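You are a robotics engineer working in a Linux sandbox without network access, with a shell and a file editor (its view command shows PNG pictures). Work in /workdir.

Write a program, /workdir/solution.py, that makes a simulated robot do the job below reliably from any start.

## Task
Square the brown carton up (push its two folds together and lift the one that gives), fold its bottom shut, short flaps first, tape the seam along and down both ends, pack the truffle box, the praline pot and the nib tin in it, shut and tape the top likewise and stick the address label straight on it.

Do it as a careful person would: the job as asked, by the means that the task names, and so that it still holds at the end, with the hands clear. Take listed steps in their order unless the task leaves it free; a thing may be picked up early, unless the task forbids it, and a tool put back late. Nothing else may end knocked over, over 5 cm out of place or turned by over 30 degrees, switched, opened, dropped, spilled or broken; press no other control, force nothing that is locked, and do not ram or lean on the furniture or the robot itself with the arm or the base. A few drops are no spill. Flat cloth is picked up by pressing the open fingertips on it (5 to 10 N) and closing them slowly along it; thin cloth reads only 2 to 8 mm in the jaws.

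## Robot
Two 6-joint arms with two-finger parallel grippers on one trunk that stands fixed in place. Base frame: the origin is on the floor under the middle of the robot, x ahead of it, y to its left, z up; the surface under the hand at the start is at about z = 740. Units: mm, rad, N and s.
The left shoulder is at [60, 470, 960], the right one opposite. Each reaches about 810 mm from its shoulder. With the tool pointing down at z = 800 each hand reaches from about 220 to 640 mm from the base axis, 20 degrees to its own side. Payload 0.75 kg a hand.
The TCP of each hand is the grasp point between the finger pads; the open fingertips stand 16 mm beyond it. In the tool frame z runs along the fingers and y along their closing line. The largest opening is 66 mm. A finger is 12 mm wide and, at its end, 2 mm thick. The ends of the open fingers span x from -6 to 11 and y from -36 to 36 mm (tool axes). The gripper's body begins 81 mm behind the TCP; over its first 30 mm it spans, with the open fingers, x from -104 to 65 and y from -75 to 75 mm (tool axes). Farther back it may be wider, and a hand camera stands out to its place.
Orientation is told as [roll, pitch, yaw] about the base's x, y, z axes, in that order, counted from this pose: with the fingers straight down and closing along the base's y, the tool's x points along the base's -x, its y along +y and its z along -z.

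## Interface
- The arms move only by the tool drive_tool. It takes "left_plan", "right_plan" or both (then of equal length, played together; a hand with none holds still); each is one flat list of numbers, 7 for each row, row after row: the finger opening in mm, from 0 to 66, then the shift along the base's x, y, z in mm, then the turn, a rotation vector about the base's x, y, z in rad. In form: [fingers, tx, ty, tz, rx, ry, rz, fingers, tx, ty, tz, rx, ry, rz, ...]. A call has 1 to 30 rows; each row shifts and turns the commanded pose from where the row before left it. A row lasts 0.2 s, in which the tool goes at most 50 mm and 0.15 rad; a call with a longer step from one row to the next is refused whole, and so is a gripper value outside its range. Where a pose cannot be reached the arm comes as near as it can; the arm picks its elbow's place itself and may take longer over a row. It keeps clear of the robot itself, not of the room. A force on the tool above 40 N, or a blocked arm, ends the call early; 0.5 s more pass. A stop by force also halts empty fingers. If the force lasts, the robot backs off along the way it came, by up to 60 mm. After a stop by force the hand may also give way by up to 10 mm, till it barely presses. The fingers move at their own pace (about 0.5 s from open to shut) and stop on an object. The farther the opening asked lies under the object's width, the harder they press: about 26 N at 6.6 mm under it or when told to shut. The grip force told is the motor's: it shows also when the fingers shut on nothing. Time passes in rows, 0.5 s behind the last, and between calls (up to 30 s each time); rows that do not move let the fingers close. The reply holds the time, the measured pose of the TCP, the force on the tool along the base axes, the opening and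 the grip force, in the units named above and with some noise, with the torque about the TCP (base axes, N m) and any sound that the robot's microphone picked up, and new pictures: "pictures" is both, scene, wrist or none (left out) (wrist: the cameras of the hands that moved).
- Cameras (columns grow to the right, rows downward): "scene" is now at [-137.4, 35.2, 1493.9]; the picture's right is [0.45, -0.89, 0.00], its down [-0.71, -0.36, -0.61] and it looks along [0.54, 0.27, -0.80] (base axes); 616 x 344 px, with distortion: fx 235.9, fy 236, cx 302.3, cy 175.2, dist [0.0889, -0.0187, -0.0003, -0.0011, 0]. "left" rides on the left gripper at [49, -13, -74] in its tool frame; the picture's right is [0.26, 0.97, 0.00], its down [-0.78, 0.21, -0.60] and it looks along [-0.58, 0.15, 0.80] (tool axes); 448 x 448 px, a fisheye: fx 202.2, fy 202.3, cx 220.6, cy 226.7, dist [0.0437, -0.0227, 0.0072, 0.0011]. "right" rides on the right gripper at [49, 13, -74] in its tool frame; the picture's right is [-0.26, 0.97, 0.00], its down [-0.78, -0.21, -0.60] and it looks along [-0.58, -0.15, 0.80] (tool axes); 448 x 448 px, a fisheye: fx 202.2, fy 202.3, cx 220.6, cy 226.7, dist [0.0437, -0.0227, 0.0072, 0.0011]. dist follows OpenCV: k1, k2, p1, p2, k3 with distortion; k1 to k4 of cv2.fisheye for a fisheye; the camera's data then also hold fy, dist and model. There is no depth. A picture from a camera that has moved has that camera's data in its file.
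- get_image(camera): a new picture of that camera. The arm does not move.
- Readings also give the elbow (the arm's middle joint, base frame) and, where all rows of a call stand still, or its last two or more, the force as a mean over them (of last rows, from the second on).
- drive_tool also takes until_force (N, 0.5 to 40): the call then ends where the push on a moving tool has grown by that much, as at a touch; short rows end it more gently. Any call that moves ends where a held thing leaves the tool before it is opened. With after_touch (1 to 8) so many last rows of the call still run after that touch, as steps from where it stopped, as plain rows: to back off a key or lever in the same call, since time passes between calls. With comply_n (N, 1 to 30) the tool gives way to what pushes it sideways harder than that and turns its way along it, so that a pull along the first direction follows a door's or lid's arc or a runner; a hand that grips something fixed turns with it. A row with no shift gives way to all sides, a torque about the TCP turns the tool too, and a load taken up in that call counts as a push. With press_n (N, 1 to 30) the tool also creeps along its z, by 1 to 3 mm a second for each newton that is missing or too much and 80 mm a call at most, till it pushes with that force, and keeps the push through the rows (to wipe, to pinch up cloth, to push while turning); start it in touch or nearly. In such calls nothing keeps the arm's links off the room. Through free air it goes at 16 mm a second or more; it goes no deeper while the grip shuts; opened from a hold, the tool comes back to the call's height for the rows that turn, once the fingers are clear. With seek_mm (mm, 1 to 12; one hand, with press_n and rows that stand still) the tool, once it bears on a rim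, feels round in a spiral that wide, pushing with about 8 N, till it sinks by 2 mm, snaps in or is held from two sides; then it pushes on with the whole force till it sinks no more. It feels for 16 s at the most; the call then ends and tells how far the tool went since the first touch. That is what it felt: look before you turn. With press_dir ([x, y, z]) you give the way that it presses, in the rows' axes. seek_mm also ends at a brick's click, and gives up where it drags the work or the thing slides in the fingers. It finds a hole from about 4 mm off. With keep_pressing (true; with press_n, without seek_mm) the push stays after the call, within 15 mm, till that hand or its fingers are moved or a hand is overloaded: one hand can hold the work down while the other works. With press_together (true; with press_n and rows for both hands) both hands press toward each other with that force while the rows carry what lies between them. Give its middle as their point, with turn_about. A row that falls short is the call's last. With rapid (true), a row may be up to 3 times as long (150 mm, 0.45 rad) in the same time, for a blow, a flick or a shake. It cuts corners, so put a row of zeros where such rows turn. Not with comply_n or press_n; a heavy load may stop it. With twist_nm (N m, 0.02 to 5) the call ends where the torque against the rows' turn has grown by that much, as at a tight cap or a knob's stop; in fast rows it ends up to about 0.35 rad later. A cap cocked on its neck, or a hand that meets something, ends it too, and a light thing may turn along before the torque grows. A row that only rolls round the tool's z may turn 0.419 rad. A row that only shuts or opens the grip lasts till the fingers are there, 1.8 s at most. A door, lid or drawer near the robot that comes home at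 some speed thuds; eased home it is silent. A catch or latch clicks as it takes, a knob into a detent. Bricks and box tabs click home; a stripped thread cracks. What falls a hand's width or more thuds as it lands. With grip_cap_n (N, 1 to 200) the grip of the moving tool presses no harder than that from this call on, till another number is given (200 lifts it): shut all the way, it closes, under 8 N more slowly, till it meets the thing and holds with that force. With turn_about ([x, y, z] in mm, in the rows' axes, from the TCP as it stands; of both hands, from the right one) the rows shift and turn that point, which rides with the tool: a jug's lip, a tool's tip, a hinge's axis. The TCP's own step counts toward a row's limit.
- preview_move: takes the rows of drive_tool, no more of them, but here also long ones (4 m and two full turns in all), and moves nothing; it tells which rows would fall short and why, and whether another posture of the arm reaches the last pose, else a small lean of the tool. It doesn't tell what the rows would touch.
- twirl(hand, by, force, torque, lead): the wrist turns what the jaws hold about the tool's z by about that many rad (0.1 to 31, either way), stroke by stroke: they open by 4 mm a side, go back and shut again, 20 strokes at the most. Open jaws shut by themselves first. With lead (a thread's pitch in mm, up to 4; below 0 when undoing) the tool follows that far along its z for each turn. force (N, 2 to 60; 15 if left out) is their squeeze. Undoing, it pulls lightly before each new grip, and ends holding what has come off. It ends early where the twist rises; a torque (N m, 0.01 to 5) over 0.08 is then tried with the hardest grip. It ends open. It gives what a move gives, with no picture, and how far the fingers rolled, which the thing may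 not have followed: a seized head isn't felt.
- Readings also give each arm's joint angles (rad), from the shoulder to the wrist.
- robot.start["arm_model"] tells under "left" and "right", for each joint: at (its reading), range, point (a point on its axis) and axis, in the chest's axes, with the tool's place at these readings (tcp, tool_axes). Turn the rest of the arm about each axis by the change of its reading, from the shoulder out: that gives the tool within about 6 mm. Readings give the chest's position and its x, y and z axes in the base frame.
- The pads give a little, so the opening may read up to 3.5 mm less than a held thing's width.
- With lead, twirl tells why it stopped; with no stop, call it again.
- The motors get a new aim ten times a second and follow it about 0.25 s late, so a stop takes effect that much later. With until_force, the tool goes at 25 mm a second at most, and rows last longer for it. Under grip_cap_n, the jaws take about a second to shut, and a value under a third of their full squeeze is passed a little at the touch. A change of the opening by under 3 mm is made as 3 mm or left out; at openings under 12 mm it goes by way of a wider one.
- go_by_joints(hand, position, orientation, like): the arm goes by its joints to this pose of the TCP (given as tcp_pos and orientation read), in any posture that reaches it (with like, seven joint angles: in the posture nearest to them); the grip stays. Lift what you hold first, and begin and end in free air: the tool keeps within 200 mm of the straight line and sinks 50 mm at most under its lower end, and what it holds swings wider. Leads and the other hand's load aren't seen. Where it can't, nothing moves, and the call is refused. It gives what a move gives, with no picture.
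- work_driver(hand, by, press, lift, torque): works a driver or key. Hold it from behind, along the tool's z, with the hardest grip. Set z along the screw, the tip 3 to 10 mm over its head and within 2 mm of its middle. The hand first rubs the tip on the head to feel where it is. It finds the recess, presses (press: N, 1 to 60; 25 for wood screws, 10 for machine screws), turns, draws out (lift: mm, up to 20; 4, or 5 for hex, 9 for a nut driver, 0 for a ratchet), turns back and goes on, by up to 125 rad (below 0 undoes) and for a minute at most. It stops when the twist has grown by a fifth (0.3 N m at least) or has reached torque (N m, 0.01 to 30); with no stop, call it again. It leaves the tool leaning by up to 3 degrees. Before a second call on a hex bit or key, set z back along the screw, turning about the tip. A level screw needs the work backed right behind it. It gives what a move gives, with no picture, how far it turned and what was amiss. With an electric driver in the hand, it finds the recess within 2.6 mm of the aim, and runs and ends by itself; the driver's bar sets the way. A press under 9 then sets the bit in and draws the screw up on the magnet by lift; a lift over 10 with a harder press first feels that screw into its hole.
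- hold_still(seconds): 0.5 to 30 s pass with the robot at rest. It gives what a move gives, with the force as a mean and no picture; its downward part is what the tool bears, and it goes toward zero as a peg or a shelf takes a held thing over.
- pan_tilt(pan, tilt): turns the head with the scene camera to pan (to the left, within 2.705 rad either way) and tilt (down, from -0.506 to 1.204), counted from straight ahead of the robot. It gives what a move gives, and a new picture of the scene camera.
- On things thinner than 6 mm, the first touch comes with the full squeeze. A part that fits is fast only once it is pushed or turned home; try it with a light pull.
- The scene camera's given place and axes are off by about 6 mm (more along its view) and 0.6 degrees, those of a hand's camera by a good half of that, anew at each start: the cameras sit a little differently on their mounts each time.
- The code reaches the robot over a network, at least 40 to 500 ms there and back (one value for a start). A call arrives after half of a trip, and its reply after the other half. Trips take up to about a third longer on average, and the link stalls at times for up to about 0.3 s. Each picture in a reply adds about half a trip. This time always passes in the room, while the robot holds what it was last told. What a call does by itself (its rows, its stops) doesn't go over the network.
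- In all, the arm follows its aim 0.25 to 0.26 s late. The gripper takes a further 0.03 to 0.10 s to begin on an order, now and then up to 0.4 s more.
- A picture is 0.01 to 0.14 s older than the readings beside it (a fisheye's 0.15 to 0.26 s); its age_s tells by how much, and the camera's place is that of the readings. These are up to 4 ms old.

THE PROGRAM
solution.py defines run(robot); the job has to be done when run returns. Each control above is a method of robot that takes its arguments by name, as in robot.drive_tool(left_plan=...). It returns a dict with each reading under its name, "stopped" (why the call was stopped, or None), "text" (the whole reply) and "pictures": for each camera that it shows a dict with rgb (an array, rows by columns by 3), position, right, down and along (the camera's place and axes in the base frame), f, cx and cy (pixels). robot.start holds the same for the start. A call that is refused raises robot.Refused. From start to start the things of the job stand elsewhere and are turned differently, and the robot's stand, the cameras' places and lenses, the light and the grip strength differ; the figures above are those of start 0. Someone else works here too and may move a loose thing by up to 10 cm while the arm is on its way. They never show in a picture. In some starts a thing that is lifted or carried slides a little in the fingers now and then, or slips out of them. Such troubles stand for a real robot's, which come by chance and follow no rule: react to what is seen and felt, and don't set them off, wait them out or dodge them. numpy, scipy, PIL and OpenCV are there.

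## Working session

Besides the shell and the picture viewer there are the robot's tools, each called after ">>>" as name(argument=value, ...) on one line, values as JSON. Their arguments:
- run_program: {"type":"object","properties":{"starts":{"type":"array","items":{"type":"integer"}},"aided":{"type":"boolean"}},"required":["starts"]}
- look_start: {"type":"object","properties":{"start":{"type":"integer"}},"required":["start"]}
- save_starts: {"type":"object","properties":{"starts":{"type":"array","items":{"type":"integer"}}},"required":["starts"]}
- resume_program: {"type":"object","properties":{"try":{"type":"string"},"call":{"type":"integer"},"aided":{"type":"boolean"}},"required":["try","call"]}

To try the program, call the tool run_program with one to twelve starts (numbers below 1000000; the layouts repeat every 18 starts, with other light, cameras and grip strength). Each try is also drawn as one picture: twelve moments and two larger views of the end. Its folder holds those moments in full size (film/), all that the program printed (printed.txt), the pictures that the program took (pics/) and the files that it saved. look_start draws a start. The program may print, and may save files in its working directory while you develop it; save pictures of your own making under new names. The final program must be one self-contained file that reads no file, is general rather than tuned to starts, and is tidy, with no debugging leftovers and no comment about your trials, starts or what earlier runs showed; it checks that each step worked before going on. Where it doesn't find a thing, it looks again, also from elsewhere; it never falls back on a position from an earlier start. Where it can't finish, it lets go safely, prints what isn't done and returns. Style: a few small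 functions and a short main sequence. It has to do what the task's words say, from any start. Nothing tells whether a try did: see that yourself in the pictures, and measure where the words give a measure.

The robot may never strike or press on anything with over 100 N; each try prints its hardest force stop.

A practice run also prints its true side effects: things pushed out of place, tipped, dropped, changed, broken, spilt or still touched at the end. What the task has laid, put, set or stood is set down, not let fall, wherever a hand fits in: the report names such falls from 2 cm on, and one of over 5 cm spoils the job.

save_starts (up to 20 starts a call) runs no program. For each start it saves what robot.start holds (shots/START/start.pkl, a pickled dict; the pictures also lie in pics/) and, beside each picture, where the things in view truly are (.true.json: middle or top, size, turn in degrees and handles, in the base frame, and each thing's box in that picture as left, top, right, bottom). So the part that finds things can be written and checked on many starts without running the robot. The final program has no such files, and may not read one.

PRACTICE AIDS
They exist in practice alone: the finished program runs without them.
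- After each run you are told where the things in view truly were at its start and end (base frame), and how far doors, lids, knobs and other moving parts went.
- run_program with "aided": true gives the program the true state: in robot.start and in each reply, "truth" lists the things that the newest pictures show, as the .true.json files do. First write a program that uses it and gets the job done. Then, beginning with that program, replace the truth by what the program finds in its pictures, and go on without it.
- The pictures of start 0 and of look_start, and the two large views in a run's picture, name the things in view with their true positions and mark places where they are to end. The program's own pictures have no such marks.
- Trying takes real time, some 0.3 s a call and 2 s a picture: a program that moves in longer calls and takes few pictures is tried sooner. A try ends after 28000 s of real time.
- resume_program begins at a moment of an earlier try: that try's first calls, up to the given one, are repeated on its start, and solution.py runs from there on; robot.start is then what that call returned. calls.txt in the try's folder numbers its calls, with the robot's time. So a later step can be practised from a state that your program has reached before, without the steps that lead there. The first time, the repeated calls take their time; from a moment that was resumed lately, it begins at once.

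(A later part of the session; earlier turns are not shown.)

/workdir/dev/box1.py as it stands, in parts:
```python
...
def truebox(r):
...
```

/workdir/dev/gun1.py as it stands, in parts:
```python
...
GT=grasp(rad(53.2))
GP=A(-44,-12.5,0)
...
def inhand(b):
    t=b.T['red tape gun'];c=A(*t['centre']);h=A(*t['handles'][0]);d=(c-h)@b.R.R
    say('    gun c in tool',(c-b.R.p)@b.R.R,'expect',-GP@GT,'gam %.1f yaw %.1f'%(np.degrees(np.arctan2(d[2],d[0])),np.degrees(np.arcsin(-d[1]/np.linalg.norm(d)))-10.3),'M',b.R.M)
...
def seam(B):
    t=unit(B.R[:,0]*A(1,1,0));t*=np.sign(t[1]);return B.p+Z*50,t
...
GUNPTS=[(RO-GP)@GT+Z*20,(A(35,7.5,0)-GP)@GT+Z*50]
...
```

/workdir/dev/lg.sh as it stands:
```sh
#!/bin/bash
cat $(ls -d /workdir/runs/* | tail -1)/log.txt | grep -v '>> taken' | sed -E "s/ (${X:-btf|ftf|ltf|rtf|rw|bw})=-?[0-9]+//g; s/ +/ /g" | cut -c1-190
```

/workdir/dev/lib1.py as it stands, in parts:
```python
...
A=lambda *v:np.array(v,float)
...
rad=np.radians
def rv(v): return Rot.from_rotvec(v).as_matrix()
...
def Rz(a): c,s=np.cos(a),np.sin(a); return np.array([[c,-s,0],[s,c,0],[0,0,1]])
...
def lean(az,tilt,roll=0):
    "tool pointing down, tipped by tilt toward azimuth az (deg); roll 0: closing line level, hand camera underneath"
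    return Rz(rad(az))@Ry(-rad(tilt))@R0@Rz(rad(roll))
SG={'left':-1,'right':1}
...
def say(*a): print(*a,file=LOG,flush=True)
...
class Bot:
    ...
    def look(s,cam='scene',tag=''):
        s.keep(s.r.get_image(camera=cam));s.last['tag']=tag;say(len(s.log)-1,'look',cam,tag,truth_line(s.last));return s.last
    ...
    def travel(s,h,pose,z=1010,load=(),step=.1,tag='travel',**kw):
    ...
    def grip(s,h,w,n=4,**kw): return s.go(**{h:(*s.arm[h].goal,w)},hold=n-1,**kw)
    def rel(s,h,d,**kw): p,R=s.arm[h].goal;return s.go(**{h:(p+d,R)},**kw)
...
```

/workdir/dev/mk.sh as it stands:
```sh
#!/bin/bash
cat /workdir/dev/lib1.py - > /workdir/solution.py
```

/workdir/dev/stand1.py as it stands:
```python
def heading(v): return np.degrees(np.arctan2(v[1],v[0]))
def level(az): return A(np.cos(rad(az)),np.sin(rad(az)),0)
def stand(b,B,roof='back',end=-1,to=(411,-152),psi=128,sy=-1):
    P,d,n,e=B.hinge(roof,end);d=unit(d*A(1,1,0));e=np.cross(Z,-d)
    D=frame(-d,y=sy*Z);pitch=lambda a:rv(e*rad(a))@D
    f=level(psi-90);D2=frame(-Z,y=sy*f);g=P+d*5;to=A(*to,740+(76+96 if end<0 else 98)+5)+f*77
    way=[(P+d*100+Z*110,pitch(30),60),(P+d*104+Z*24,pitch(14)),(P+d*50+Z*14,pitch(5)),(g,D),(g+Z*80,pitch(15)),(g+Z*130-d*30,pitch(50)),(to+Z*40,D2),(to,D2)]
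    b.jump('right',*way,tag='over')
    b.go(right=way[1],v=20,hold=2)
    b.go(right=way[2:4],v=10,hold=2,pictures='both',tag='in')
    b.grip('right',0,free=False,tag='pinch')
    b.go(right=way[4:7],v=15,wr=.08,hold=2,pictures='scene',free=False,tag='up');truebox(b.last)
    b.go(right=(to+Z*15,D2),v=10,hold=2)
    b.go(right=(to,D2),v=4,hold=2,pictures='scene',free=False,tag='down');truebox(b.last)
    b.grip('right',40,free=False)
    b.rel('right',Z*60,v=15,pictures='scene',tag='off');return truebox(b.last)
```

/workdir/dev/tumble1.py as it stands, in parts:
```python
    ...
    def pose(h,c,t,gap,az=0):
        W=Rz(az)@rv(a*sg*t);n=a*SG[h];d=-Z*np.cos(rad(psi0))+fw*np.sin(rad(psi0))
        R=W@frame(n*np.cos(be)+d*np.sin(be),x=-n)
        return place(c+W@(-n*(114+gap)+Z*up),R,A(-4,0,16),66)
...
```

>>> resume_program(try="038_start0", call=103, aided=true)

```text
start 0: the program ran to its end; ended at 356 s after 44 calls; force stops 0; side effects: order gun is still touched; picture: runs/041_start0/film.png
truly, at the start (base frame, mm): truffle box middle [578.0, 88.0, 757.0], turned 3.0 degrees; brown carton inside top [438.0, -55.0, 818.0], turned -90.0 degrees; praline pot middle [405.0, 134.0, 773.0], turned 6.0 degrees; nib tin middle [380.0, 346.0, 776.0], turned 5.0 degrees; address label middle [615.0, 200.0, 815.0], turned -90.0 degrees; brown carton left bottom flap middle [398.0, -20.0, 748.0], turned to 0.0 degrees (shut 90.0, open 0.0); brown carton front bottom flap middle [394.0, -55.0, 742.0], turned to 0.0 degrees (shut 90.0, open 0.0); brown carton back bottom flap middle [394.0, -205.0, 751.0], turned to 0.0 degrees (shut 90.0, open 0.0); brown carton left wall middle [480.0, -20.0, 748.0], turned to 2.0 degrees (shut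 90.0, open 0.0); brown carton back wall middle [480.0, -205.0, 751.0], turned to 178.0 degrees (shut 90.0, open 0.0); brown carton left top flap middle [562.0, -20.0, 748.0], turned to 0.0 degrees (shut 90.0, open 0.0); brown carton front top flap middle [566.0, -55.0, 742.0], turned to 0.0 degrees (shut 90.0, open 0.0)
truly, at the end (base frame, mm): brown carton middle [345.0, -185.0, 864.0], turned -53.0 degrees; truffle box middle [578.0, 88.0, 757.0], turned 3.0 degrees; brown carton inside top [407.0, -139.0, 906.0], turned -53.0 degrees; praline pot middle [405.0, 134.0, 773.0], turned 6.0 degrees; nib tin middle [380.0, 346.0, 776.0], turned 5.0 degrees; address label middle [615.0, 200.0, 815.0], turned -90.0 degrees; red tape gun middle [571.0, -337.0, 1159.0], turned 128.0 degrees; brown carton left wall middle [340.0, -50.0, 864.0], turned to 89.5 degrees (shut 90.0, open 0.0); brown carton left bottom flap middle [363.0, -80.0, 908.0], turned to 90.0 degrees (shut 90.0, open 0.0); brown carton left top flap middle [340.0, -50.0, 782.0], turned to -0.0 degrees (shut 90.0, open 0.0); brown carton front bottom flap middle [376.0, -162.0, 912.0], turned to 90.2 degrees (shut 90.0, open 0.0); brown carton back bottom flap middle [438.0, -116.0, 912.0], turned to 90.3 degrees (shut 90.0, open 0.0); brown carton back wall middle [469.0, -94.0, 864.0], turned to 90.5 degrees (shut 90.0, open 0.0); brown carton front top flap middle [345.0, -185.0, 778.0], turned to 0.4 degrees (shut 90.0, open 0.0); brown carton back top flap middle [468.0, -94.0, 778.0], turned to 0.8 degrees (shut 90.0, open 0.0); brown carton right bottom flap middle [451.0, -198.0, 908.0], turned to 90.0 degrees (shut 90.0, open 0.0)
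truly, parts that move: brown carton left bottom flap turns from 90 (shut) to 0 (open) degrees: 0 at the start, 0 to 90 on the way, 90 at the end; brown carton front bottom flap turns from 90 (shut) to 0 (open) degrees: 0 at the start, 0 to 90.3 on the way, 90.2 at the end; brown carton back bottom flap turns from 90 (shut) to 0 (open) degrees: 0 at the start, 0 to 90.3 on the way, 90.3 at the end; brown carton left wall turns from 90 (shut) to 0 (open) degrees: 2 at the start, 2 to 89.5 on the way, 89.5 at the end; brown carton back wall turns from 90 (shut) to 0 (open) degrees: 178 at the start, 90.5 to 178 on the way, 90.5 at the end; brown carton left top flap turns from 90 (shut) to 0 (open) degrees: 0 at the start, 0 to 0 on the way, -0 at the end; brown carton front top flap turns from 90 (shut) to 0 (open) degrees: 0 at the start, 0 to 0.5 on the way, 0.4 at the end; brown carton right bottom flap turns from 90 (shut) to 0 (open) degrees: 87.5 at the start, 87.5 to 90 on the way, 90 at the end
```

```bash
cd /workdir && X='btf|ftf|ltf|rtf|rw|bw|lw|lbf|rbf' dev/lg.sh | cut -c1-170; cat dev/show.py
```

```text
1 look scene bbf=52 fbf=52
 box [ 407. -140. 864.] a [-0.6 0.8 -0. ] c [ 0. 0. -1.] th 89 n10 e0.5
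3 travel t248 L [ 393 -127 977] e[-1.7 -3.5 -2. ] 0.5d F[-4 7 1] w66.0 | 
4 t249 L [ 395 -123 962] e[ 0.3 -0.2 2. ] 0.2d F[0 0 4] w66.0 | 
5 t251 L [ 394 -123 947] e[-0.5 0.6 0.6] 0.4d F[ 1 -2 7] w66.0 | 
6 t252 L [ 395 -121 932] e[ 0.1 2.4 -2.5] 0.8d F[ 1 -2 10] w66.0 | 
7 t253 L [ 395 -121 928] e[0.3 2.4 0.3] 0.9d F[ 0 -2 15] w66.0 | 
8 hold t254 L [ 395 -121 928] e[0.3 2.3 0.2] 0.9d F[ 0 -2 16] w66.0 | bbf=90 fbf=90
 box [ 407. -140. 864.] a [-0.6 0.8 -0. ] c [ 0. -0. -1.] th 90 n11 e0.5
11 travel t267 R [ 601 -399 1030] e[ 0.6 -1.1 1.7] 1.5d F[-9 3 -5] w21.6 | bbf=90 fbf=90
 gun c in tool [ 26.03 -12.89 36.25] expect [ 26.36 -12.5 35.23] gam 52.6 yaw 0.5 M [-0.14 -0.12 -0.09]
12 t269 R [ 591 -387 975] e[ 0.2 -1.2 -1.3] 0.9d F[ 6 -1 -3] w21.6 | bbf=90 fbf=90
 phi 44 s,z [-151.7 -46.2] lat 0.4 M 0.09
13 near t271 R [ 581 -372 974] e[ 0.3 0. -2.4] 0.3d F[12 -3 -6] w21.6 | bbf=90 fbf=90
 phi 45 s,z [-132.3 -45.6] lat 0.6 M 0.10
14 touch t274 R [ 574 -366 976] e[-4.7 2.9 0.5] 0.7d F[12 -3 -6] w21.6 | bbf=90 fbf=90
 phi 44 s,z [-125.4 -46.5] lat -1.8 M 0.32
15 z22 t276 R [ 574 -362 1012] e[-3.2 5.5 16.5] 3.1d F[ 7 -3 -8] w21.6 | bbf=90 fbf=90
 phi 42 s,z [-124.9 -13.6] lat -8.5 M 0.44
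 >> heard: rip
16 z4 t277 R [ 572 -353 1034] e[-5.2 14.5 19.8] 1.2d F[-5 0 -4] w21.6 | bbf=90 fbf=90
 phi 44 s,z [-112.2 13. ] lat -7.4 M 0.06
17 up t279 R [ 578 -365 1045] e[-0.2 2.8 11.6] 1.7d F[-8 2 -6] w21.6 | bbf=90 fbf=90
 phi 43 s,z [-127.8 19.8] lat -4.7 M 0.11
18 over t282 R [ 553 -330 1070] e[ 1.8 1.4 11.5] 1.2d F[11 -1 -3] w21.6 | bbf=90 fbf=90
 phi 33 s,z [-105.9 21.9] lat -5.3 M -0.08
19 top t284 R [ 551 -328 1055] e[ 0.2 3.4 -1.5] 1.1d F[ 8 -1 1] w21.6 | bbf=90 fbf=90
 phi 35 s,z [-97.9 12.1] lat -5.0 M -0.33
 >> heard: rip
20 s50 t287 R [ 516 -287 1072] e[-1.5 0.6 0.6] 2.5d F[9 0 1] w21.6 | bbf=90 fbf=90
 phi 28 s,z [-63.4 12.1] lat -3.2 M -0.53
 >> heard: rip
21 s85 t291 R [ 480 -242 1088] e[-3.6 0.8 0.8] 2.5d F[5 0 0] w21.6 | bbf=90 fbf=90
 phi 19 s,z [-28. 12.2] lat -3.4 M -0.51
22 Loff t293 L [379 -98 968] e[ 2.1 1.4 -4.4] 0.4d F[ 4 -8 -2] w66.0 | 
23 t295 L [422 -40 961] e[ 3.2 5.1 -3.7] 0.4d F[-8 7 -1] w0.0 | 
24 t297 L [421 -47 935] e[ 2.2 -2.2 2.4] 0.4d F[ 2 -1 4] w0.0 | 
25 Lhold t298 L [421 -41 929] e[2. 3.1 1.2] 3.1d F[ 4 -4 20] w0.0 | 
 >> heard: rip, rip
26 s130 t303 R [ 422 -158 1109] e[ 2. -0.5 -2.6] 4.1d F[ 0 -3 7] w21.8 | bbf=90 fbf=90
 phi -0 s,z [14.3 11.4] lat -8.2 M -0.32
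 >> heard: rip, rip
27 s175 t310 R [ 344 -55 1105] e[ 0.1 1.1 -5.8] 2.4d F[-1 -6 0] w21.6 | bbf=90 fbf=90
 phi -28 s,z [53.3 12.1] lat 6.1 M 0.26
 >> heard: rip, rip, rip
28 s218 t315 R [ 278 36 1068] e[ 0.2 2.2 -10.6] 0.7d F[ 0 -10 0] w22.1 | bbf=90 fbf=90
 phi -51 s,z [100.5 10.7] lat 3.1 M 0.50
29 out t317 R [ 253 63 1069] e[-3.7 2.1 -2.3] 2.8d F[ 0 -11 -6] w21.6 | bbf=90 fbf=90
 phi -50 s,z [139.9 9.1] lat 8.1 M -0.39
30 down t319 R [ 252 64 1043] e[-4.6 3.3 -8. ] 2.2d F[ 2 16 -4] w21.6 | bbf=90 fbf=90
 phi -51 s,z [140.1 -16.2] lat 8.4 M -0.13
31 touch t321 R [ 260 48 1045] e[ 2.8 -11.9 -5.1] 3.0d F[-1 18 -3] w21.8 | bbf=90 fbf=90
 phi -49 s,z [124.5 -15.8] lat 6.6 M -0.34
32 z-30 t324 R [ 265 46 1036] e[ 7.3 -13.5 7.8] 1.8d F[-1 18 -3] w22.6 | bbf=90 fbf=90
 phi -46 s,z [126.7 -30.4] lat 4.4 M -0.67
 >> heard: rip
33 z-55 t327 R [ 271 44 1025] e[ 12.3 -15.8 21.1] 2.8d F[-2 0 -4] w22.9 | bbf=90 fbf=90
 phi -44 s,z [127.5 -46. ] lat 1.0 M -0.81
 >> heard: snap
34 P-42 t328 R [ 287 34 1030] e[12.7 -4.1 7.3] 1.4d F[ 1 16 -3] w22.9 | bbf=90 fbf=90
 phi -37 s,z [129.1 -52.6] lat -0.1 M -0.23
35 P-34 t330 R [ 300 16 1043] e[11.7 -2.4 8.6] 1.4d F[ 1 16 -3] w22.9 | bbf=90 fbf=90
 phi -29 s,z [131.4 -49.5] lat 0.1 M -0.32
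36 P-26 t332 R [ 312 0 1053] e[10.5 -1.4 10.6] 1.3d F[ 2 14 -3] w22.9 | bbf=90 fbf=90
 phi -21 s,z [137.1 -46.4] lat -1.0 M -0.28
37 off t334 R [ 301 16 1059] e[17.7 -8.9 11.8] 2.0d F[-2 -9 -8] w22.6 | bbf=90 fbf=90
 phi -23 s,z [150.7 -39.2] lat -5.2 M -0.29
38 off t337 R [ 301 18 1149] e[17.6 -7.4 11.4] 2.2d F[-2 -8 -8] w22.6 | bbf=90 fbf=90
 phi -22 s,z [155. 50.7] lat -6.7 M -0.25
40 travel t345 R [ 570 -336 1201] e[22.7 -8.8 11.4] 2.1d F[9 1 0] w21.8 | bbf=90 fbf=90
41 Loff t347 L [416 -45 966] e[-2.9 0. -6.2] 0.6d F[ 1 -1 -5] w0.0 | 
44 travel t356 L [257 53 965] e[-3.5 -3. 1.3] 0.6d F[ 0 -1 3] w0.0 | bbf=90 fbf=90
 box [ 407. -140. 864.] a [-0.6 0.8 -0. ] c [ 0. -0. -1.] th 90 n10 e0.5
# show.py run [cam] [idx...] : montage of logged pictures (scene cropped round the work)
import sys,glob,pickle,cv2,numpy as np
sys.path.insert(0,'/workdir/dev')
from cam import proj
import os
run=sorted(glob.glob('/workdir/runs/*'+sys.argv[1]+'*'))[-1] if sys.argv[1]!='-' else sorted(glob.glob('/workdir/runs/*'))[-1]
cams=sys.argv[2].split(',') if len(sys.argv)>2 else ['scene'];idx=[int(a) for a in sys.argv[3:]]
L=pickle.load(open(run+'/log.pkl','rb'));ims=[];S=int(os.environ.get('S',390));W=int(os.environ.get('W',85))
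for i,r in enumerate(L):
    if (idx and i not in idx) or (not idx and i==0): continue
    for cam in cams:
        c=(r.get('pictures') or {}).get(cam)
        if c is None: continue
        im=c['rgb'][:,:,::-1]
        if cam=='scene':
            u=proj(c,eval(os.environ.get('C','[400,-120,850]')));im=cv2.getRectSubPix(np.ascontiguousarray(im),(2*W,2*W),(float(u[0]),float(u[1])))
        im=cv2.resize(im,(S,S),interpolation=cv2.INTER_CUBIC);cv2.putText(im,'%d %s %s'%(i,cam[0],r.get('tag','')),(3,14),0,.5,(0,255,255),1);ims.append(im)
cols=min(len(ims),int(os.environ.get('N',4)))
while len(ims)%cols: ims.append(ims[0]*0)
cv2.imwrite('/tmp/m.png',np.vstack([np.hstack(ims[i:i+cols]) for i in range(0,len(ims),cols)]))
```

```bash
cd /workdir && S=520 N=3 W=70 C='[407,-139,880]' python3 dev/show.py - scene,left,right 40 44
```

```text
(no output)
```

View /tmp/m.png

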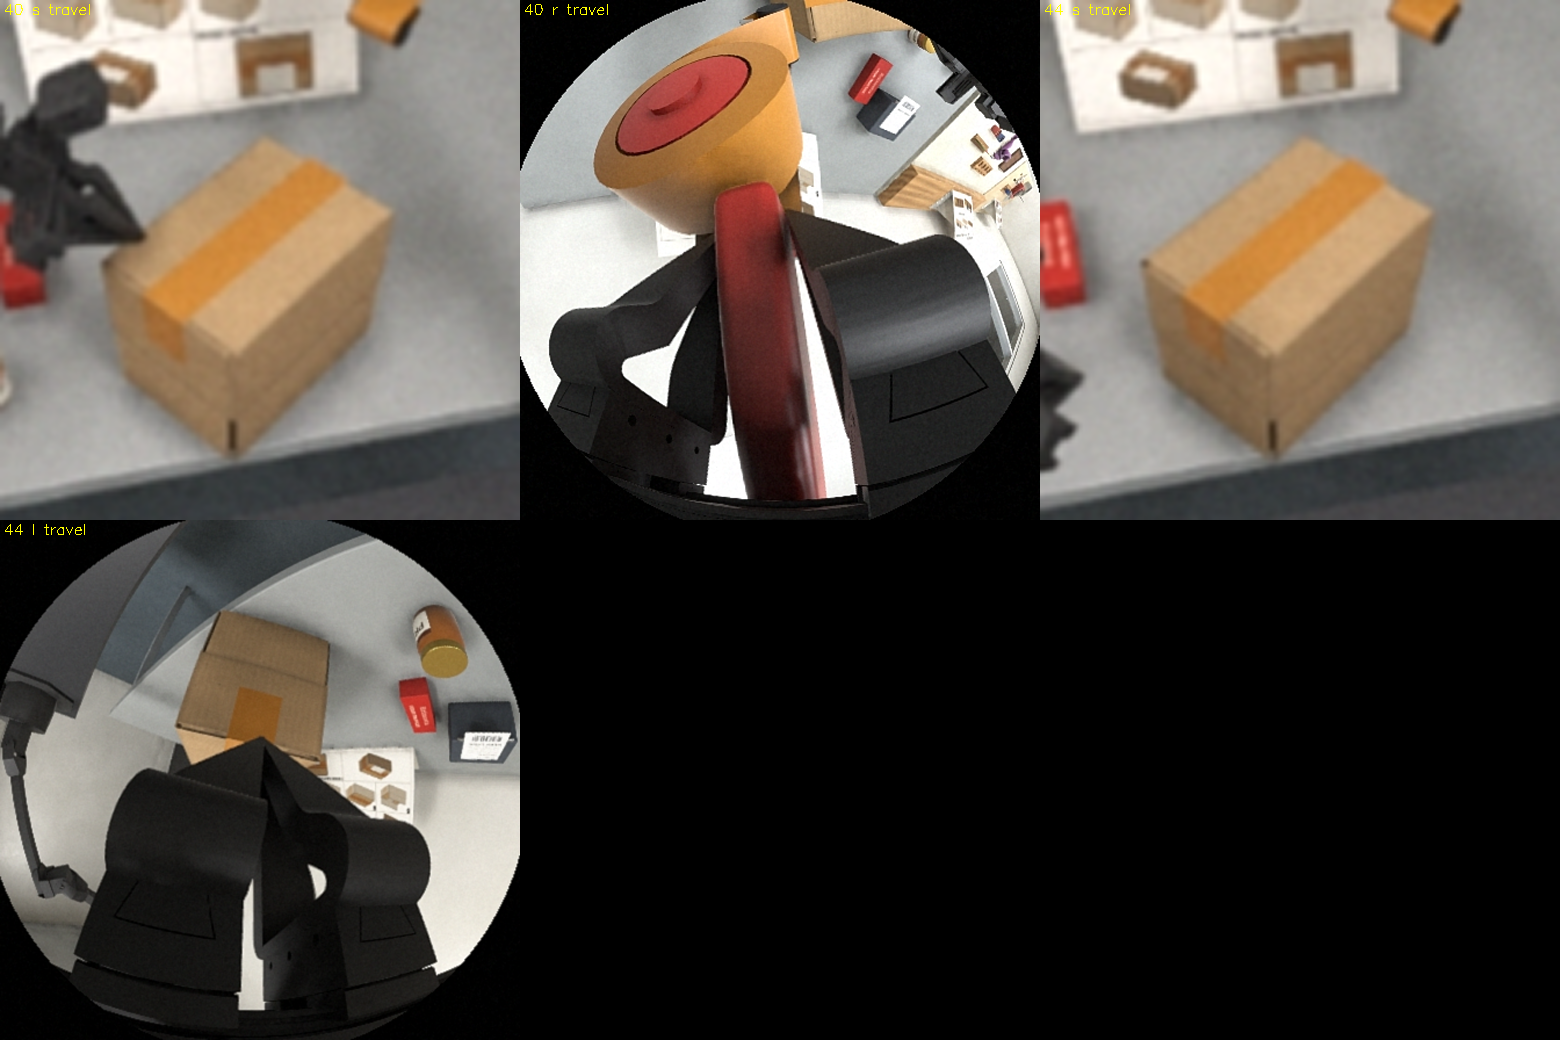

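```bash
cd /workdir
tail -3 runs/041_start0/calls.txt | cut -c1-150; cat dev/layouts.py; cat dev/tumble1.py
```

```text
145 353.4 s drive_tool
146 354.7 s drive_tool
147 355.7 s drive_tool
import json,glob,numpy as np,cv2,pickle
ims=[]
for s in range(18):
    T={}
    for f in glob.glob('/workdir/shots/%d/pics/*.true.json'%s):
        d=json.load(open(f))
        for t in (d if isinstance(d,list) else d['things']): T[t['name']]=t
    im=np.full((230,400,3),255,np.uint8);P=lambda p:(int(190-p[1]*.3),int(280-p[0]*.3))
    for v in range(-600,900,100):
        cv2.line(im,P((v,-700)),P((v,700)),(200,200,200) if v!=400 else (255,150,150));cv2.line(im,P((0,v)),P((1000,v)),(225,225,225) if v else (255,150,150))
    def box(c,yaw,a,b,col):
        u=np.array([np.cos(np.radians(yaw)),np.sin(np.radians(yaw))]);v=np.array([-u[1],u[0]])
        cv2.polylines(im,[np.array([P(np.array(c[:2])+i*u*a/2+j*v*b/2) for i,j in((1,1),(1,-1),(-1,-1),(-1,1))])],True,col,2)
    for n,col in(('truffle box',(0,0,255)),('praline pot',(0,160,255)),('nib tin',(160,160,0)),('address label',(0,0,0)),('red tape gun',(0,0,150)),('label feeder',(99,99,99))):
        if n in T: t=T[n];box(t['centre'],t['yaw'],*t['size'][:2],col)
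    t=T['brown carton inside'];y=np.radians(t['yaw']);u=np.array([np.cos(y),np.sin(y)]);v=np.array([-u[1],u[0]])
    c=np.array(t['top'][:2])+v*42+u*75;box(c,t['yaw'],370,246,(50,100,150))
    cv2.putText(im,str(s),(3,14),0,.5,(0,0,0));ims.append(im)
    print(s,c.round(),t['yaw']+90,t['size'],[ (T[n]['centre'][:2],T[n]['yaw']) for n in('red tape gun',) if n in T],sorted(set(T)-{n for n in T if 'brown' in n}-{'truffle box','praline pot','nib tin','address label','red tape gun'}))
ims+=[ims[0]*0]*2
cv2.imwrite('/tmp/m.png',np.vstack([np.hstack(ims[i:i+4]) for i in range(0,20,4)]))
def place(p,R,pt,*w): return (np.array(p,float)-R@pt,R,*w)
def extent(B,size): return abs(B.R[2])@size
def tumble(b,B,sg,psi0,to,size=A(114,79,124),beta=40,up=15,f=4,size2=None):
    "turn by sg*90 deg about the long axis (sg=+1: the near side goes up)"
    a=unit(B.R[:,0]*A(1,1,0));a*=np.sign(a[1]);c=B.p.copy();fw=np.cross(a,Z);be=rad(beta)
    def pose(h,c,t,gap,az=0):
        W=Rz(az)@rv(a*sg*t);n=a*SG[h];d=-Z*np.cos(rad(psi0))+fw*np.sin(rad(psi0))
        R=W@frame(n*np.cos(be)+d*np.sin(be),x=-n)
        return place(c+W@(-n*(114+gap)+Z*up),R,A(-4,0,16),66)
    both=lambda *k:{h:pose(h,*k) for h in SG}
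    az=np.arctan2(a[0],a[1]);to=A(*to,0)
    def mid(t,lift):
        k=t/(np.pi/2);p=c*(1-k)+to*k;p[2]=740+abs((rv(a*sg*t)@B.R)[2])@size+lift;return p,t,0,az*k
    def path(ts,lift): P=[both(*mid(rad(t),lift)) for t in ts];return {h:[p[h] for p in P] for h in SG}
    b.go(**both(c+Z*130,0,40),joints=True,tag='over',then=path(range(0,91,15),20))
    b.go(**both(c,0,20),v=20,hold=2,tag='beside')
    b.go(**both(c,0,6),v=6,hold=2)
    b.go(**both(c,0,0),v=3,hold=2,free=False)
    for k in(.5,1):
        for h in SG: b.arm[h].push=a*SG[h]*f*k
        b.go(**both(c,0,0),hold=2,free=False,pictures='scene' if k==1 else 'none',tag='squeeze')
    b.go(**path([0],20),v=6,hold=2,free=False,pictures='scene',tag='lift');truebox(b.last)
    b.go(**path([15,30,45],20),v=10,wr=.07,hold=2,free=False,pictures='scene',tag='45');truebox(b.last)
    b.go(**path([60,75,90],20),v=10,wr=.07,hold=2,free=False,pictures='scene',tag='90');truebox(b.last)
    b.go(**path([90],0),v=4,hold=2,free=False,pictures='scene',tag='down');truebox(b.last)
    for h in SG: b.arm[h].push=np.zeros(3)
    p,t,_,z=mid(np.pi/2,0)
    b.go(**both(p,t,25,z),v=6,free=False)
    b.go(**both(p+Z*130,t,45,z),v=20,pictures='scene',tag='off');return truebox(b.last)
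```

```bash
cd /workdir && python3 dev/layouts.py | cut -c1-150 | head -20
```

```text
0 [ 480. -130.] 0.0 [208.0, 138.0] [] []
1 [ 480. -130.] 0.0 [208.0, 138.0] [] ['label feeder']
2 [ 512. -187.] 1.0 [208.0, 138.0] [] ['label feeder']
3 [ 464. -162.] 21.0 [208.0, 138.0] [] ['label feeder']
4 [ 384. -223.] 12.0 [208.0, 138.0] [] ['label feeder']
5 [ 507. -128.] 0.0 [208.0, 138.0] [] ['label feeder']
6 [ 425. -179.] 24.0 [208.0, 138.0] [] ['label feeder']
7 [ 455. -180.] -6.0 [208.0, 138.0] [] ['label feeder']
8 [ 490. -181.] -11.0 [208.0, 138.0] [] []
9 [ 490. -141.] 8.0 [208.0, 138.0] [] ['label feeder']
10 [ 430. -180.] 0.0 [208.0, 138.0] [] ['label feeder']
11 [ 450. -144.] -10.0 [208.0, 138.0] [] ['label feeder']
12 [ 432. -110.] -3.0 [208.0, 138.0] [] ['label feeder']
13 [ 389. -107.] -25.0 [208.0, 138.0] [] ['label feeder']
14 [ 501. -212.] -16.0 [208.0, 138.0] [([481.0, -527.0], 8.0)] ['label feeder']
15 [ 430. -180.] 0.0 [208.0, 138.0] [] ['label feeder']
16 [ 480. -130.] 0.0 [208.0, 138.0] [] ['label feeder']
17 [ 480. -130.] 0.0 [208.0, 138.0] [] ['label feeder']
```

View /tmp/m.png

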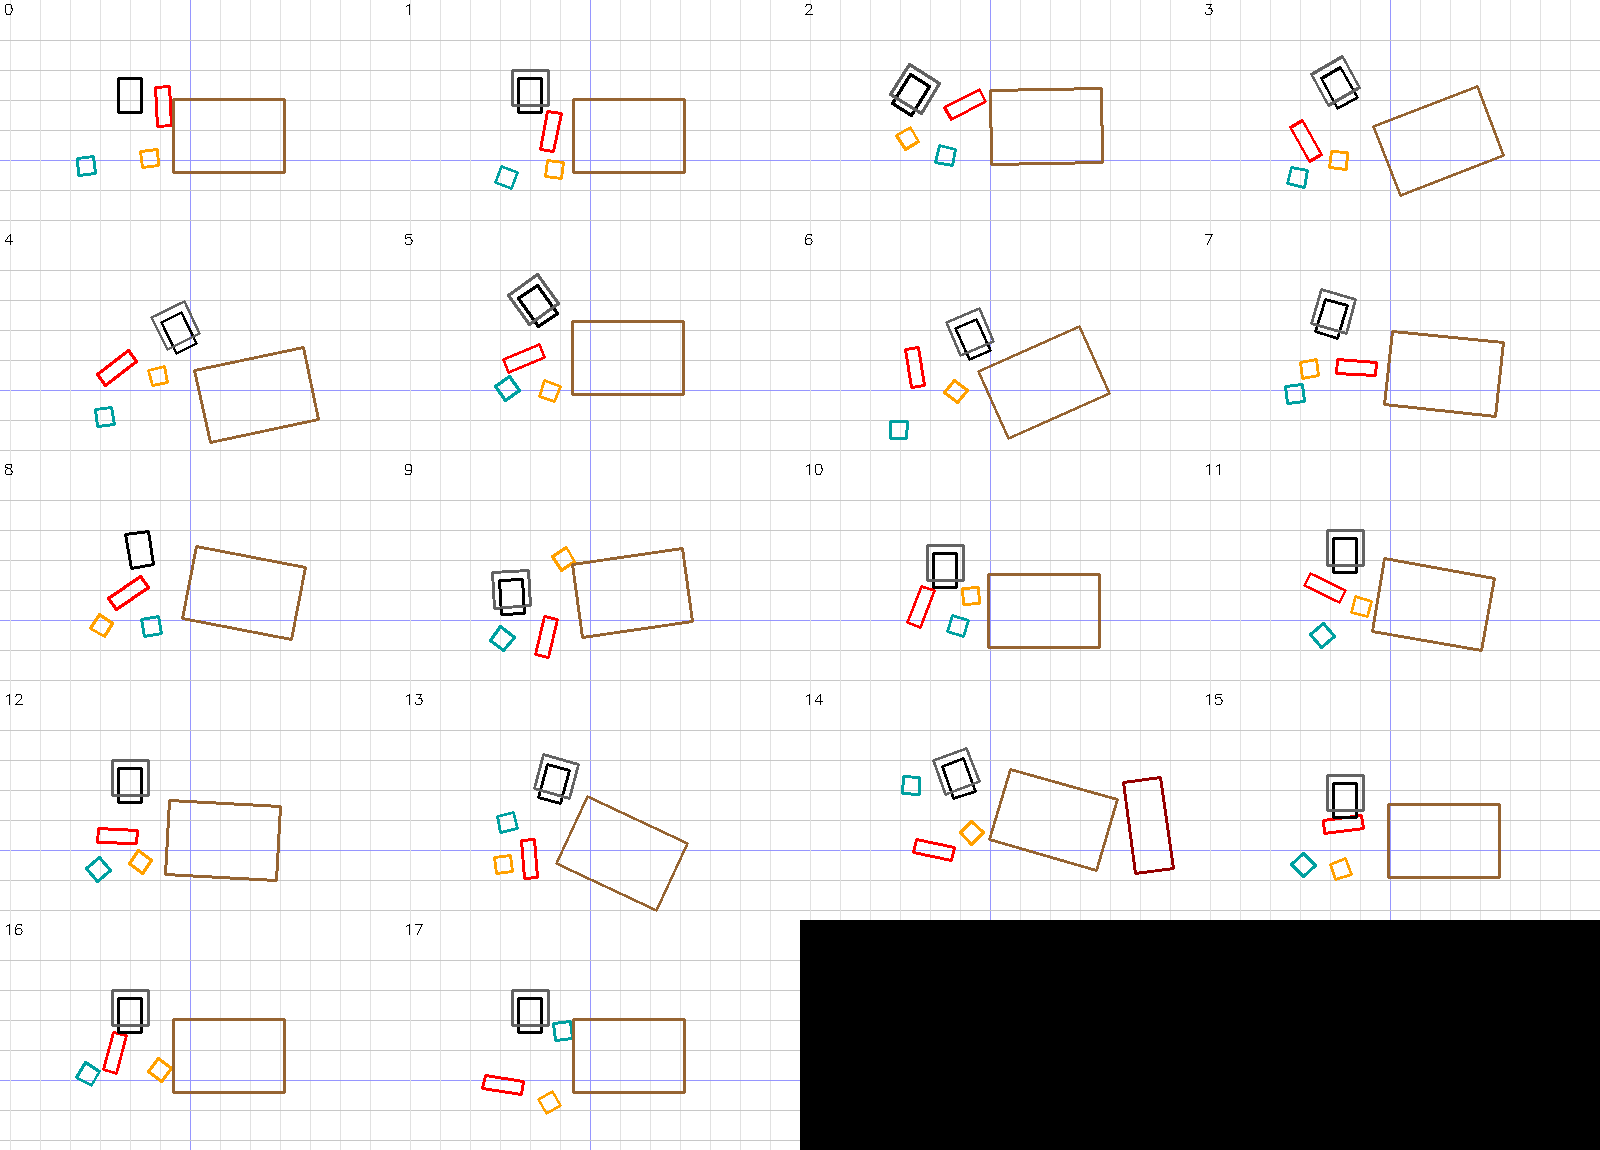

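```bash
cd /workdir && cat runs/018_start0/log.txt | cut -c1-140 | head -20; S=448 N=3 python3 dev/show.py 018 left,right; cat dev/cam.py
```

```text
1  t5  L [355  18 978] e[ 4.6 -1.6 -1.8] 0.6d F[2 0 3] w66.0 R [ 350 -149  999] e[ 0.4  1.4 -0.8] 0.6d F[5 7 1] w40.0 | 
2  t7  R [360 -91 949] e[-0.4 -0.6 -1. ] 0.1d F[-4 -7 -1] w40.0 | 
   >> taken
3 look left  fbf=0 lbf=0 bbf=0 lw=2 bw=178 ltf=0 ftf=0 btf=0
4  t10  R [360 -88 949] e[ 0.1  2.3 -0.6] 0.3d F[-2 -2  0] w40.0 | 
   >> taken
5 look left  fbf=0 lbf=0 bbf=0 lw=2 bw=178 ltf=0 ftf=0 btf=0
6  t12  R [360 -88 947] e[-0.2  1.7 -2.7] 0.2d F[2 4 0] w0.0 | 
   >> taken
7 look left  fbf=0 lbf=0 bbf=0 lw=2 bw=178 ltf=0 ftf=0 btf=0
8  t16  R [360 -91 947] e[-0.4 -0.6 -2.5] 0.7d F[-1 -2 -1] w65.5 | 
   >> taken
9 look left  fbf=0 lbf=0 bbf=0 lw=2 bw=178 ltf=0 ftf=0 btf=0
import numpy as np,cv2,json
def load(f):
    c=json.load(open(f[:-4]+'.json')); c['rgb']=cv2.imread(f)[:,:,::-1].copy(); return c
def axes(c): return np.c_[c['right'],c['down'],c['along']]
def proj_cam(c,P):
    d=np.array(c['dist'],float)
    if c['model']=='fisheye':
        r=np.hypot(P[...,0],P[...,1])+1e-9;t=np.arctan2(r,P[...,2]);t2=t*t
        k=t*(1+t2*(d[0]+t2*(d[1]+t2*(d[2]+t2*d[3]))))/r
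        x,y=P[...,0]*k,P[...,1]*k
    else:
        a,b=P[...,0]/P[...,2],P[...,1]/P[...,2];r2=a*a+b*b;k=1+r2*(d[0]+r2*(d[1]+r2*d[4]))
        x=a*k+2*d[2]*a*b+d[3]*(r2+2*a*a);y=b*k+d[2]*(r2+2*b*b)+2*d[3]*a*b
    return np.stack([c['f']*x+c['cx'],c['fy']*y+c['cy']],-1)
def proj(c,P): return proj_cam(c,(np.array(P,float)-c['position'])@axes(c))
def ray_cam(c,uv):
    uv=np.array(uv,float);d=np.array(c['dist'],float)
    x,y=(uv[...,0]-c['cx'])/c['f'],(uv[...,1]-c['cy'])/c['fy']
    if c['model']=='fisheye':
        r=np.hypot(x,y)+1e-9;t=r.copy()
        for _ in range(10): t2=t*t;t=r/(1+t2*(d[0]+t2*(d[1]+t2*(d[2]+t2*d[3]))))
        return np.stack([np.sin(t)*x/r,np.sin(t)*y/r,np.cos(t)],-1)
    a,b=x.copy(),y.copy()
    for _ in range(20):
        r2=a*a+b*b;k=1+r2*(d[0]+r2*(d[1]+r2*d[4]))
        a,b=(x-2*d[2]*a*b-d[3]*(r2+2*a*a))/k,(y-d[2]*(r2+2*b*b)-2*d[3]*a*b)/k
    v=np.stack([a,b,np.ones_like(a)],-1);return v/np.linalg.norm(v,axis=-1,keepdims=True)
def ray(c,uv): return ray_cam(c,uv)@axes(c).T
def onz(c,uv,z):
    v=ray(c,uv);p=np.array(c['position']);return p+v*((z-p[2])/v[...,2])[...,None]
def rect(c,o,u,v,W,H,s=1.):
    i,j=np.meshgrid((np.arange(int(W*s))/s-W/2),(np.arange(int(H*s))/s-H/2))
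    m=proj(c,np.array(o,float)+i[...,None]*np.array(u,float)+j[...,None]*np.array(v,float)).astype(np.float32)
    return cv2.remap(c['rgb'],m[...,0],m[...,1],cv2.INTER_CUBIC)
```

View /tmp/m.png

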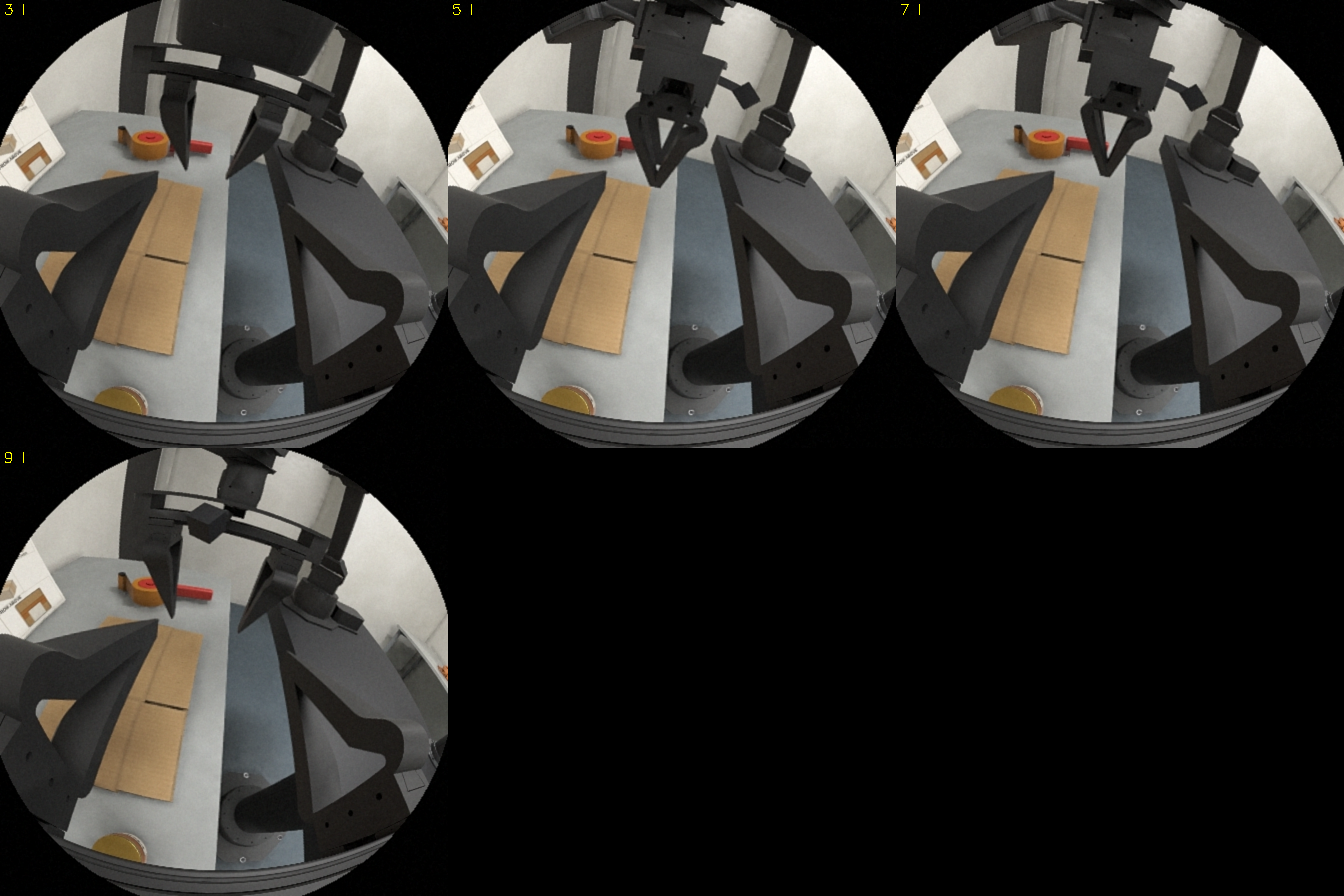

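```bash
cd /workdir
cat > dev/flip1.py <<'EOF'
def flip(b,B,to=(411,-152),psi=128,mid=100,f=6,r0=(0,0),sg=1,w=45):
    c,t=seam(B);p0=c-Z*63;a0=heading(t);p1=A(400,-130,900);p2=A(*to,803)
    def both(p,az,tilt,turn,gap=0):
        t=level(az);W=rv(t*rad(turn)*sg)
        o={}
        for h,r in zip(SG,r0):
            n=t*SG[h];R=W@lean(heading(n),tilt if turn<90 else 180-tilt,r);o[h]=(p-n*(114+gap+6*np.cos(rad(tilt)))-R@A(2,0,16),R,w)
        return o
    def go(*way,**k):
        for h in SG: b.arm[h].push=level(way[-1][1])*SG[h]*F;b.arm[h].at=A(2,0,16)
        P=[both(*x) for x in way];b.go(**{h:[p[h] for p in P] for h in SG},**{'v':8,'wr':.08,'free':False,'hold':1,'pictures':'scene',**k});truebox(b.last)
    F=0
    for h in SG: b.travel(h,both(p0+Z*40,a0,50,0,40)[h],z=950)
    go((p0,a0,50,0,20),free=True,hold=2);go((p0,a0,50,0,6),free=True,v=5);go((p0,a0,50,0),v=3)
    for F in(f/2,f): go((p0,a0,50,0),hold=2,tag='squeeze')
    go((p0+Z*20,a0,50,0),v=5,tag='lift')
    go((p1,mid,50,0),tag='yaw');go((p1,mid,90,0),tag='level')
    for k in(45,90,135,180): go((p1,mid,90,k),wr=.12,tag='turn%d'%k)
    go((p1,mid,50,180),tag='tilt');go((p2+Z*25,psi,50,180),tag='yaw');go((p2,psi,50,180),v=4,tag='down')
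    for F in(f/2,0): go((p2,psi,50,180),hold=2)
    go((p2+Z*10,psi,50,180,25));go((p2+Z*150,psi,50,180,45),v=20,free=True)
    return truebox(b.last)
def putback(b):
    G=Rz(rad(10));g=A(504,-466,769)+G@GP;D=G@GT
    b.travel('right',(g+Z*120,D),z=900,load=GUNPTS,step=.07)
    b.go(right=(g+Z*30,D),v=15,hold=2,pictures='both');inhand(b)
    b.go(right=(g+Z*8,D),v=5,hold=2)
    b.go(right=(g-Z*3,D),v=3,hold=2,free=False,tag='down')
    b.grip('right',50,free=False)
    b.rel('right',Z*80,v=10,hold=1,pictures='both',tag='off',free=False);say(b.T['red tape gun'])
    b.go(right=(g+Z*100,D),hold=2)
EOF
cat > dev/e27.py <<'EOF'
def main(b):
    B=truebox(b.look());putback(b)
    c,t=seam(B);b.travel('right',(c-t*250+Z*30,lean(heading(t),50)),pictures='both')
    flip(b,B)
EOF
cat dev/box1.py dev/stand1.py dev/fold1.py dev/gun1.py dev/flip1.py dev/e27.py | dev/mk.sh
for r in "0,0" "180,180" "0,180" "180,0"; do for sg in 1 -1; do echo "r0 $r sg $sg: $(X="flip(b,truebox(b.look()),r0=($r),sg=$sg)" python3 dev/dry.py 041 44 2>&1 | tail -1 | cut -c1-200)"; done; done
```

```text
r0 0,0 sg 1: RuntimeError: limits turn180 {'left': array([ 0.77,  0.69,  1.9 , -0.7 , -1.13,  3.49])}
r0 0,0 sg -1: RuntimeError: limits turn45 {'right': array([ 0.04,  0.68,  1.89,  1.45,  1.64, -3.37])}
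r0 180,180 sg 1: RuntimeError: limits turn180 {'right': array([0.04, 0.68, 1.89, 1.46, 1.64, 3.71])}
r0 180,180 sg -1: RuntimeError: limits turn45 {'left': array([ 0.77,  0.69,  1.9 , -0.71, -1.13, -3.58])}
r0 0,180 sg 1: RuntimeError: limits turn180 {'left': array([ 0.77,  0.69,  1.9 , -0.7 , -1.13,  3.49]), 'right': array([0.04, 0.68, 1.89, 1.46, 1.64, 3.71])}
r0 0,180 sg -1: RuntimeError: limits yaw {'left': array([ 1.15,  0.6 ,  1.74,  1.29, -0.2 , -4.27])}
r0 180,0 sg 1: ok
r0 180,0 sg -1: RuntimeError: limits turn45 {'left': array([ 0.77,  0.69,  1.9 , -0.71, -1.13, -3.58]), 'right': array([ 0.04,  0.68,  1.89,  1.45,  1.64, -3.37])}
```

```bash
cd /workdir && sed -i 's/r0=(0,0),sg=1/r0=(180,0),sg=1/' dev/flip1.py && cat dev/box1.py dev/stand1.py dev/fold1.py dev/gun1.py dev/flip1.py dev/e27.py | dev/mk.sh && Q=1 python3 dev/dry.py 041 44 2>&1 | tail -45 | cut -c1-200
```

```text
      q [ 1.21  0.02  2.09 -0.65  0.33  0.83] [-0.18  0.06  2.47  2.36  0.4   0.52]
      q [ 1.21  0.02  2.09 -0.65  0.33  0.83] [-0.18  0.06  2.47  2.36  0.4   0.52]
      q [ 1.21  0.02  2.09 -0.65  0.33  0.83] [-0.18  0.06  2.47  2.36  0.4   0.52]
      q [ 1.21  0.02  2.09 -0.65  0.33  0.83] [-0.18  0.42  2.48  2.7   0.7   0.13]
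      q [ 1.21  0.02  2.09 -0.65  0.33  0.83] [-0.18  0.51  2.46  2.74  0.77  0.08]
      q [ 1.21  0.02  2.09 -0.65  0.33  0.83] [-0.18  0.56  2.45  2.75  0.8   0.06]
      q [ 1.21  0.02  2.09 -0.65  0.33  0.83] [-0.18  0.56  2.45  2.75  0.8   0.06]
      q [ 1.21  0.02  2.09 -0.65  0.33  0.83] [-0.18  0.23  2.49  2.58  0.54  0.28]
      q [ 1.21  0.02  2.09 -0.65  0.33  0.83] [-0.18  0.14  2.48  2.48  0.47  0.39]
      q [ 1.21  0.02  2.09 -0.65  0.33  0.83] [ 0.01  1.04  0.49  0.78  2.07 -1.98]
      q [ 1.21  0.02  2.09 -0.65  0.33  0.83] [ 0.01  1.04  0.49  0.78  2.07 -1.98]
      q [ 1.21  0.02  2.09 -0.65  0.33  0.83] [ 0.01  1.04  0.49  0.78  2.07 -1.98]
      q [ 1.16  0.33  1.95 -1.57  0.18 -1.42] [ 0.01  1.04  0.49  0.78  2.07 -1.98]
      q [ 1.16  0.33  1.95 -1.57  0.18 -1.42] [ 0.01  1.04  0.49  0.78  2.07 -1.98]
      q [ 1.16  0.33  1.95 -1.57  0.18 -1.42] [ 0.13  0.81  1.07  0.74  1.73 -2.14]
      q [ 1.16  0.33  1.95 -1.57  0.18 -1.42] [ 0.13  0.81  1.07  0.74  1.73 -2.14]
      q [ 1.15  0.47  1.89 -1.99  0.18 -1.  ] [ 0.17  0.84  1.16  0.75  1.62 -2.2 ]
      q [ 1.14  0.5   1.83 -1.86  0.17 -1.14] [ 0.19  0.81  1.21  0.76  1.59 -2.2 ]
      q [ 1.14  0.52  1.8  -1.79  0.16 -1.22] [ 0.2   0.81  1.23  0.76  1.58 -2.2 ]
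      q [ 1.14  0.52  1.8  -1.79  0.16 -1.22] [ 0.2   0.81  1.23  0.76  1.58 -2.2 ]
      q [ 1.14  0.52  1.8  -1.79  0.16 -1.22] [ 0.2   0.81  1.23  0.76  1.58 -2.2 ]
      q [ 1.14  0.47  1.79 -1.47  0.16 -1.54] [ 0.2   0.77  1.22  0.77  1.61 -2.17]
      q [ 0.83  0.45  1.72 -1.97 -0.46 -1.52] [ 0.16  0.34  1.89  0.98  1.18 -2.11]
      q [ 0.77  0.69  1.9  -0.7  -1.13 -2.8 ] [ 0.04  0.68  1.89  1.46  1.64 -2.58]
      q [ 0.77  0.69  1.9  -0.7  -1.13 -2.01] [ 0.04  0.69  1.88  1.46  1.64 -1.79]
      q [ 0.78  0.68  1.91 -0.7  -1.13 -1.23] [ 0.04  0.69  1.88  1.46  1.64 -1.01]
      q [ 0.77  0.68  1.9  -0.7  -1.13 -0.44] [ 0.04  0.7   1.88  1.46  1.64 -0.22]
      q [ 0.77  0.68  1.9  -0.71 -1.12  0.35] [0.04 0.7  1.89 1.45 1.64 0.56]
      q [ 0.84  0.45  1.7  -1.99 -0.46  1.65] [0.15 0.35 1.89 0.98 1.18 1.02]
      q [ 1.15  0.6   1.72  1.36 -0.19 -1.19] [0.18 0.88 1.18 0.74 1.59 0.9 ]
      q [ 1.15  0.66  1.72  1.1  -0.21 -0.93] [0.18 0.93 1.17 0.74 1.55 0.87]
      q [ 1.15  0.66  1.72  1.1  -0.21 -0.93] [0.18 0.93 1.17 0.74 1.55 0.87]
      q [ 1.15  0.66  1.72  1.1  -0.21 -0.93] [0.18 0.93 1.17 0.74 1.55 0.87]
      q [ 1.17  0.58  1.84  0.99 -0.24 -0.81] [0.14 0.95 1.09 0.72 1.62 0.88]
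      q [ 1.18  0.24  1.83  2.37 -0.3  -2.21] [0.1  0.81 0.87 0.76 1.91 1.11]
ok
```

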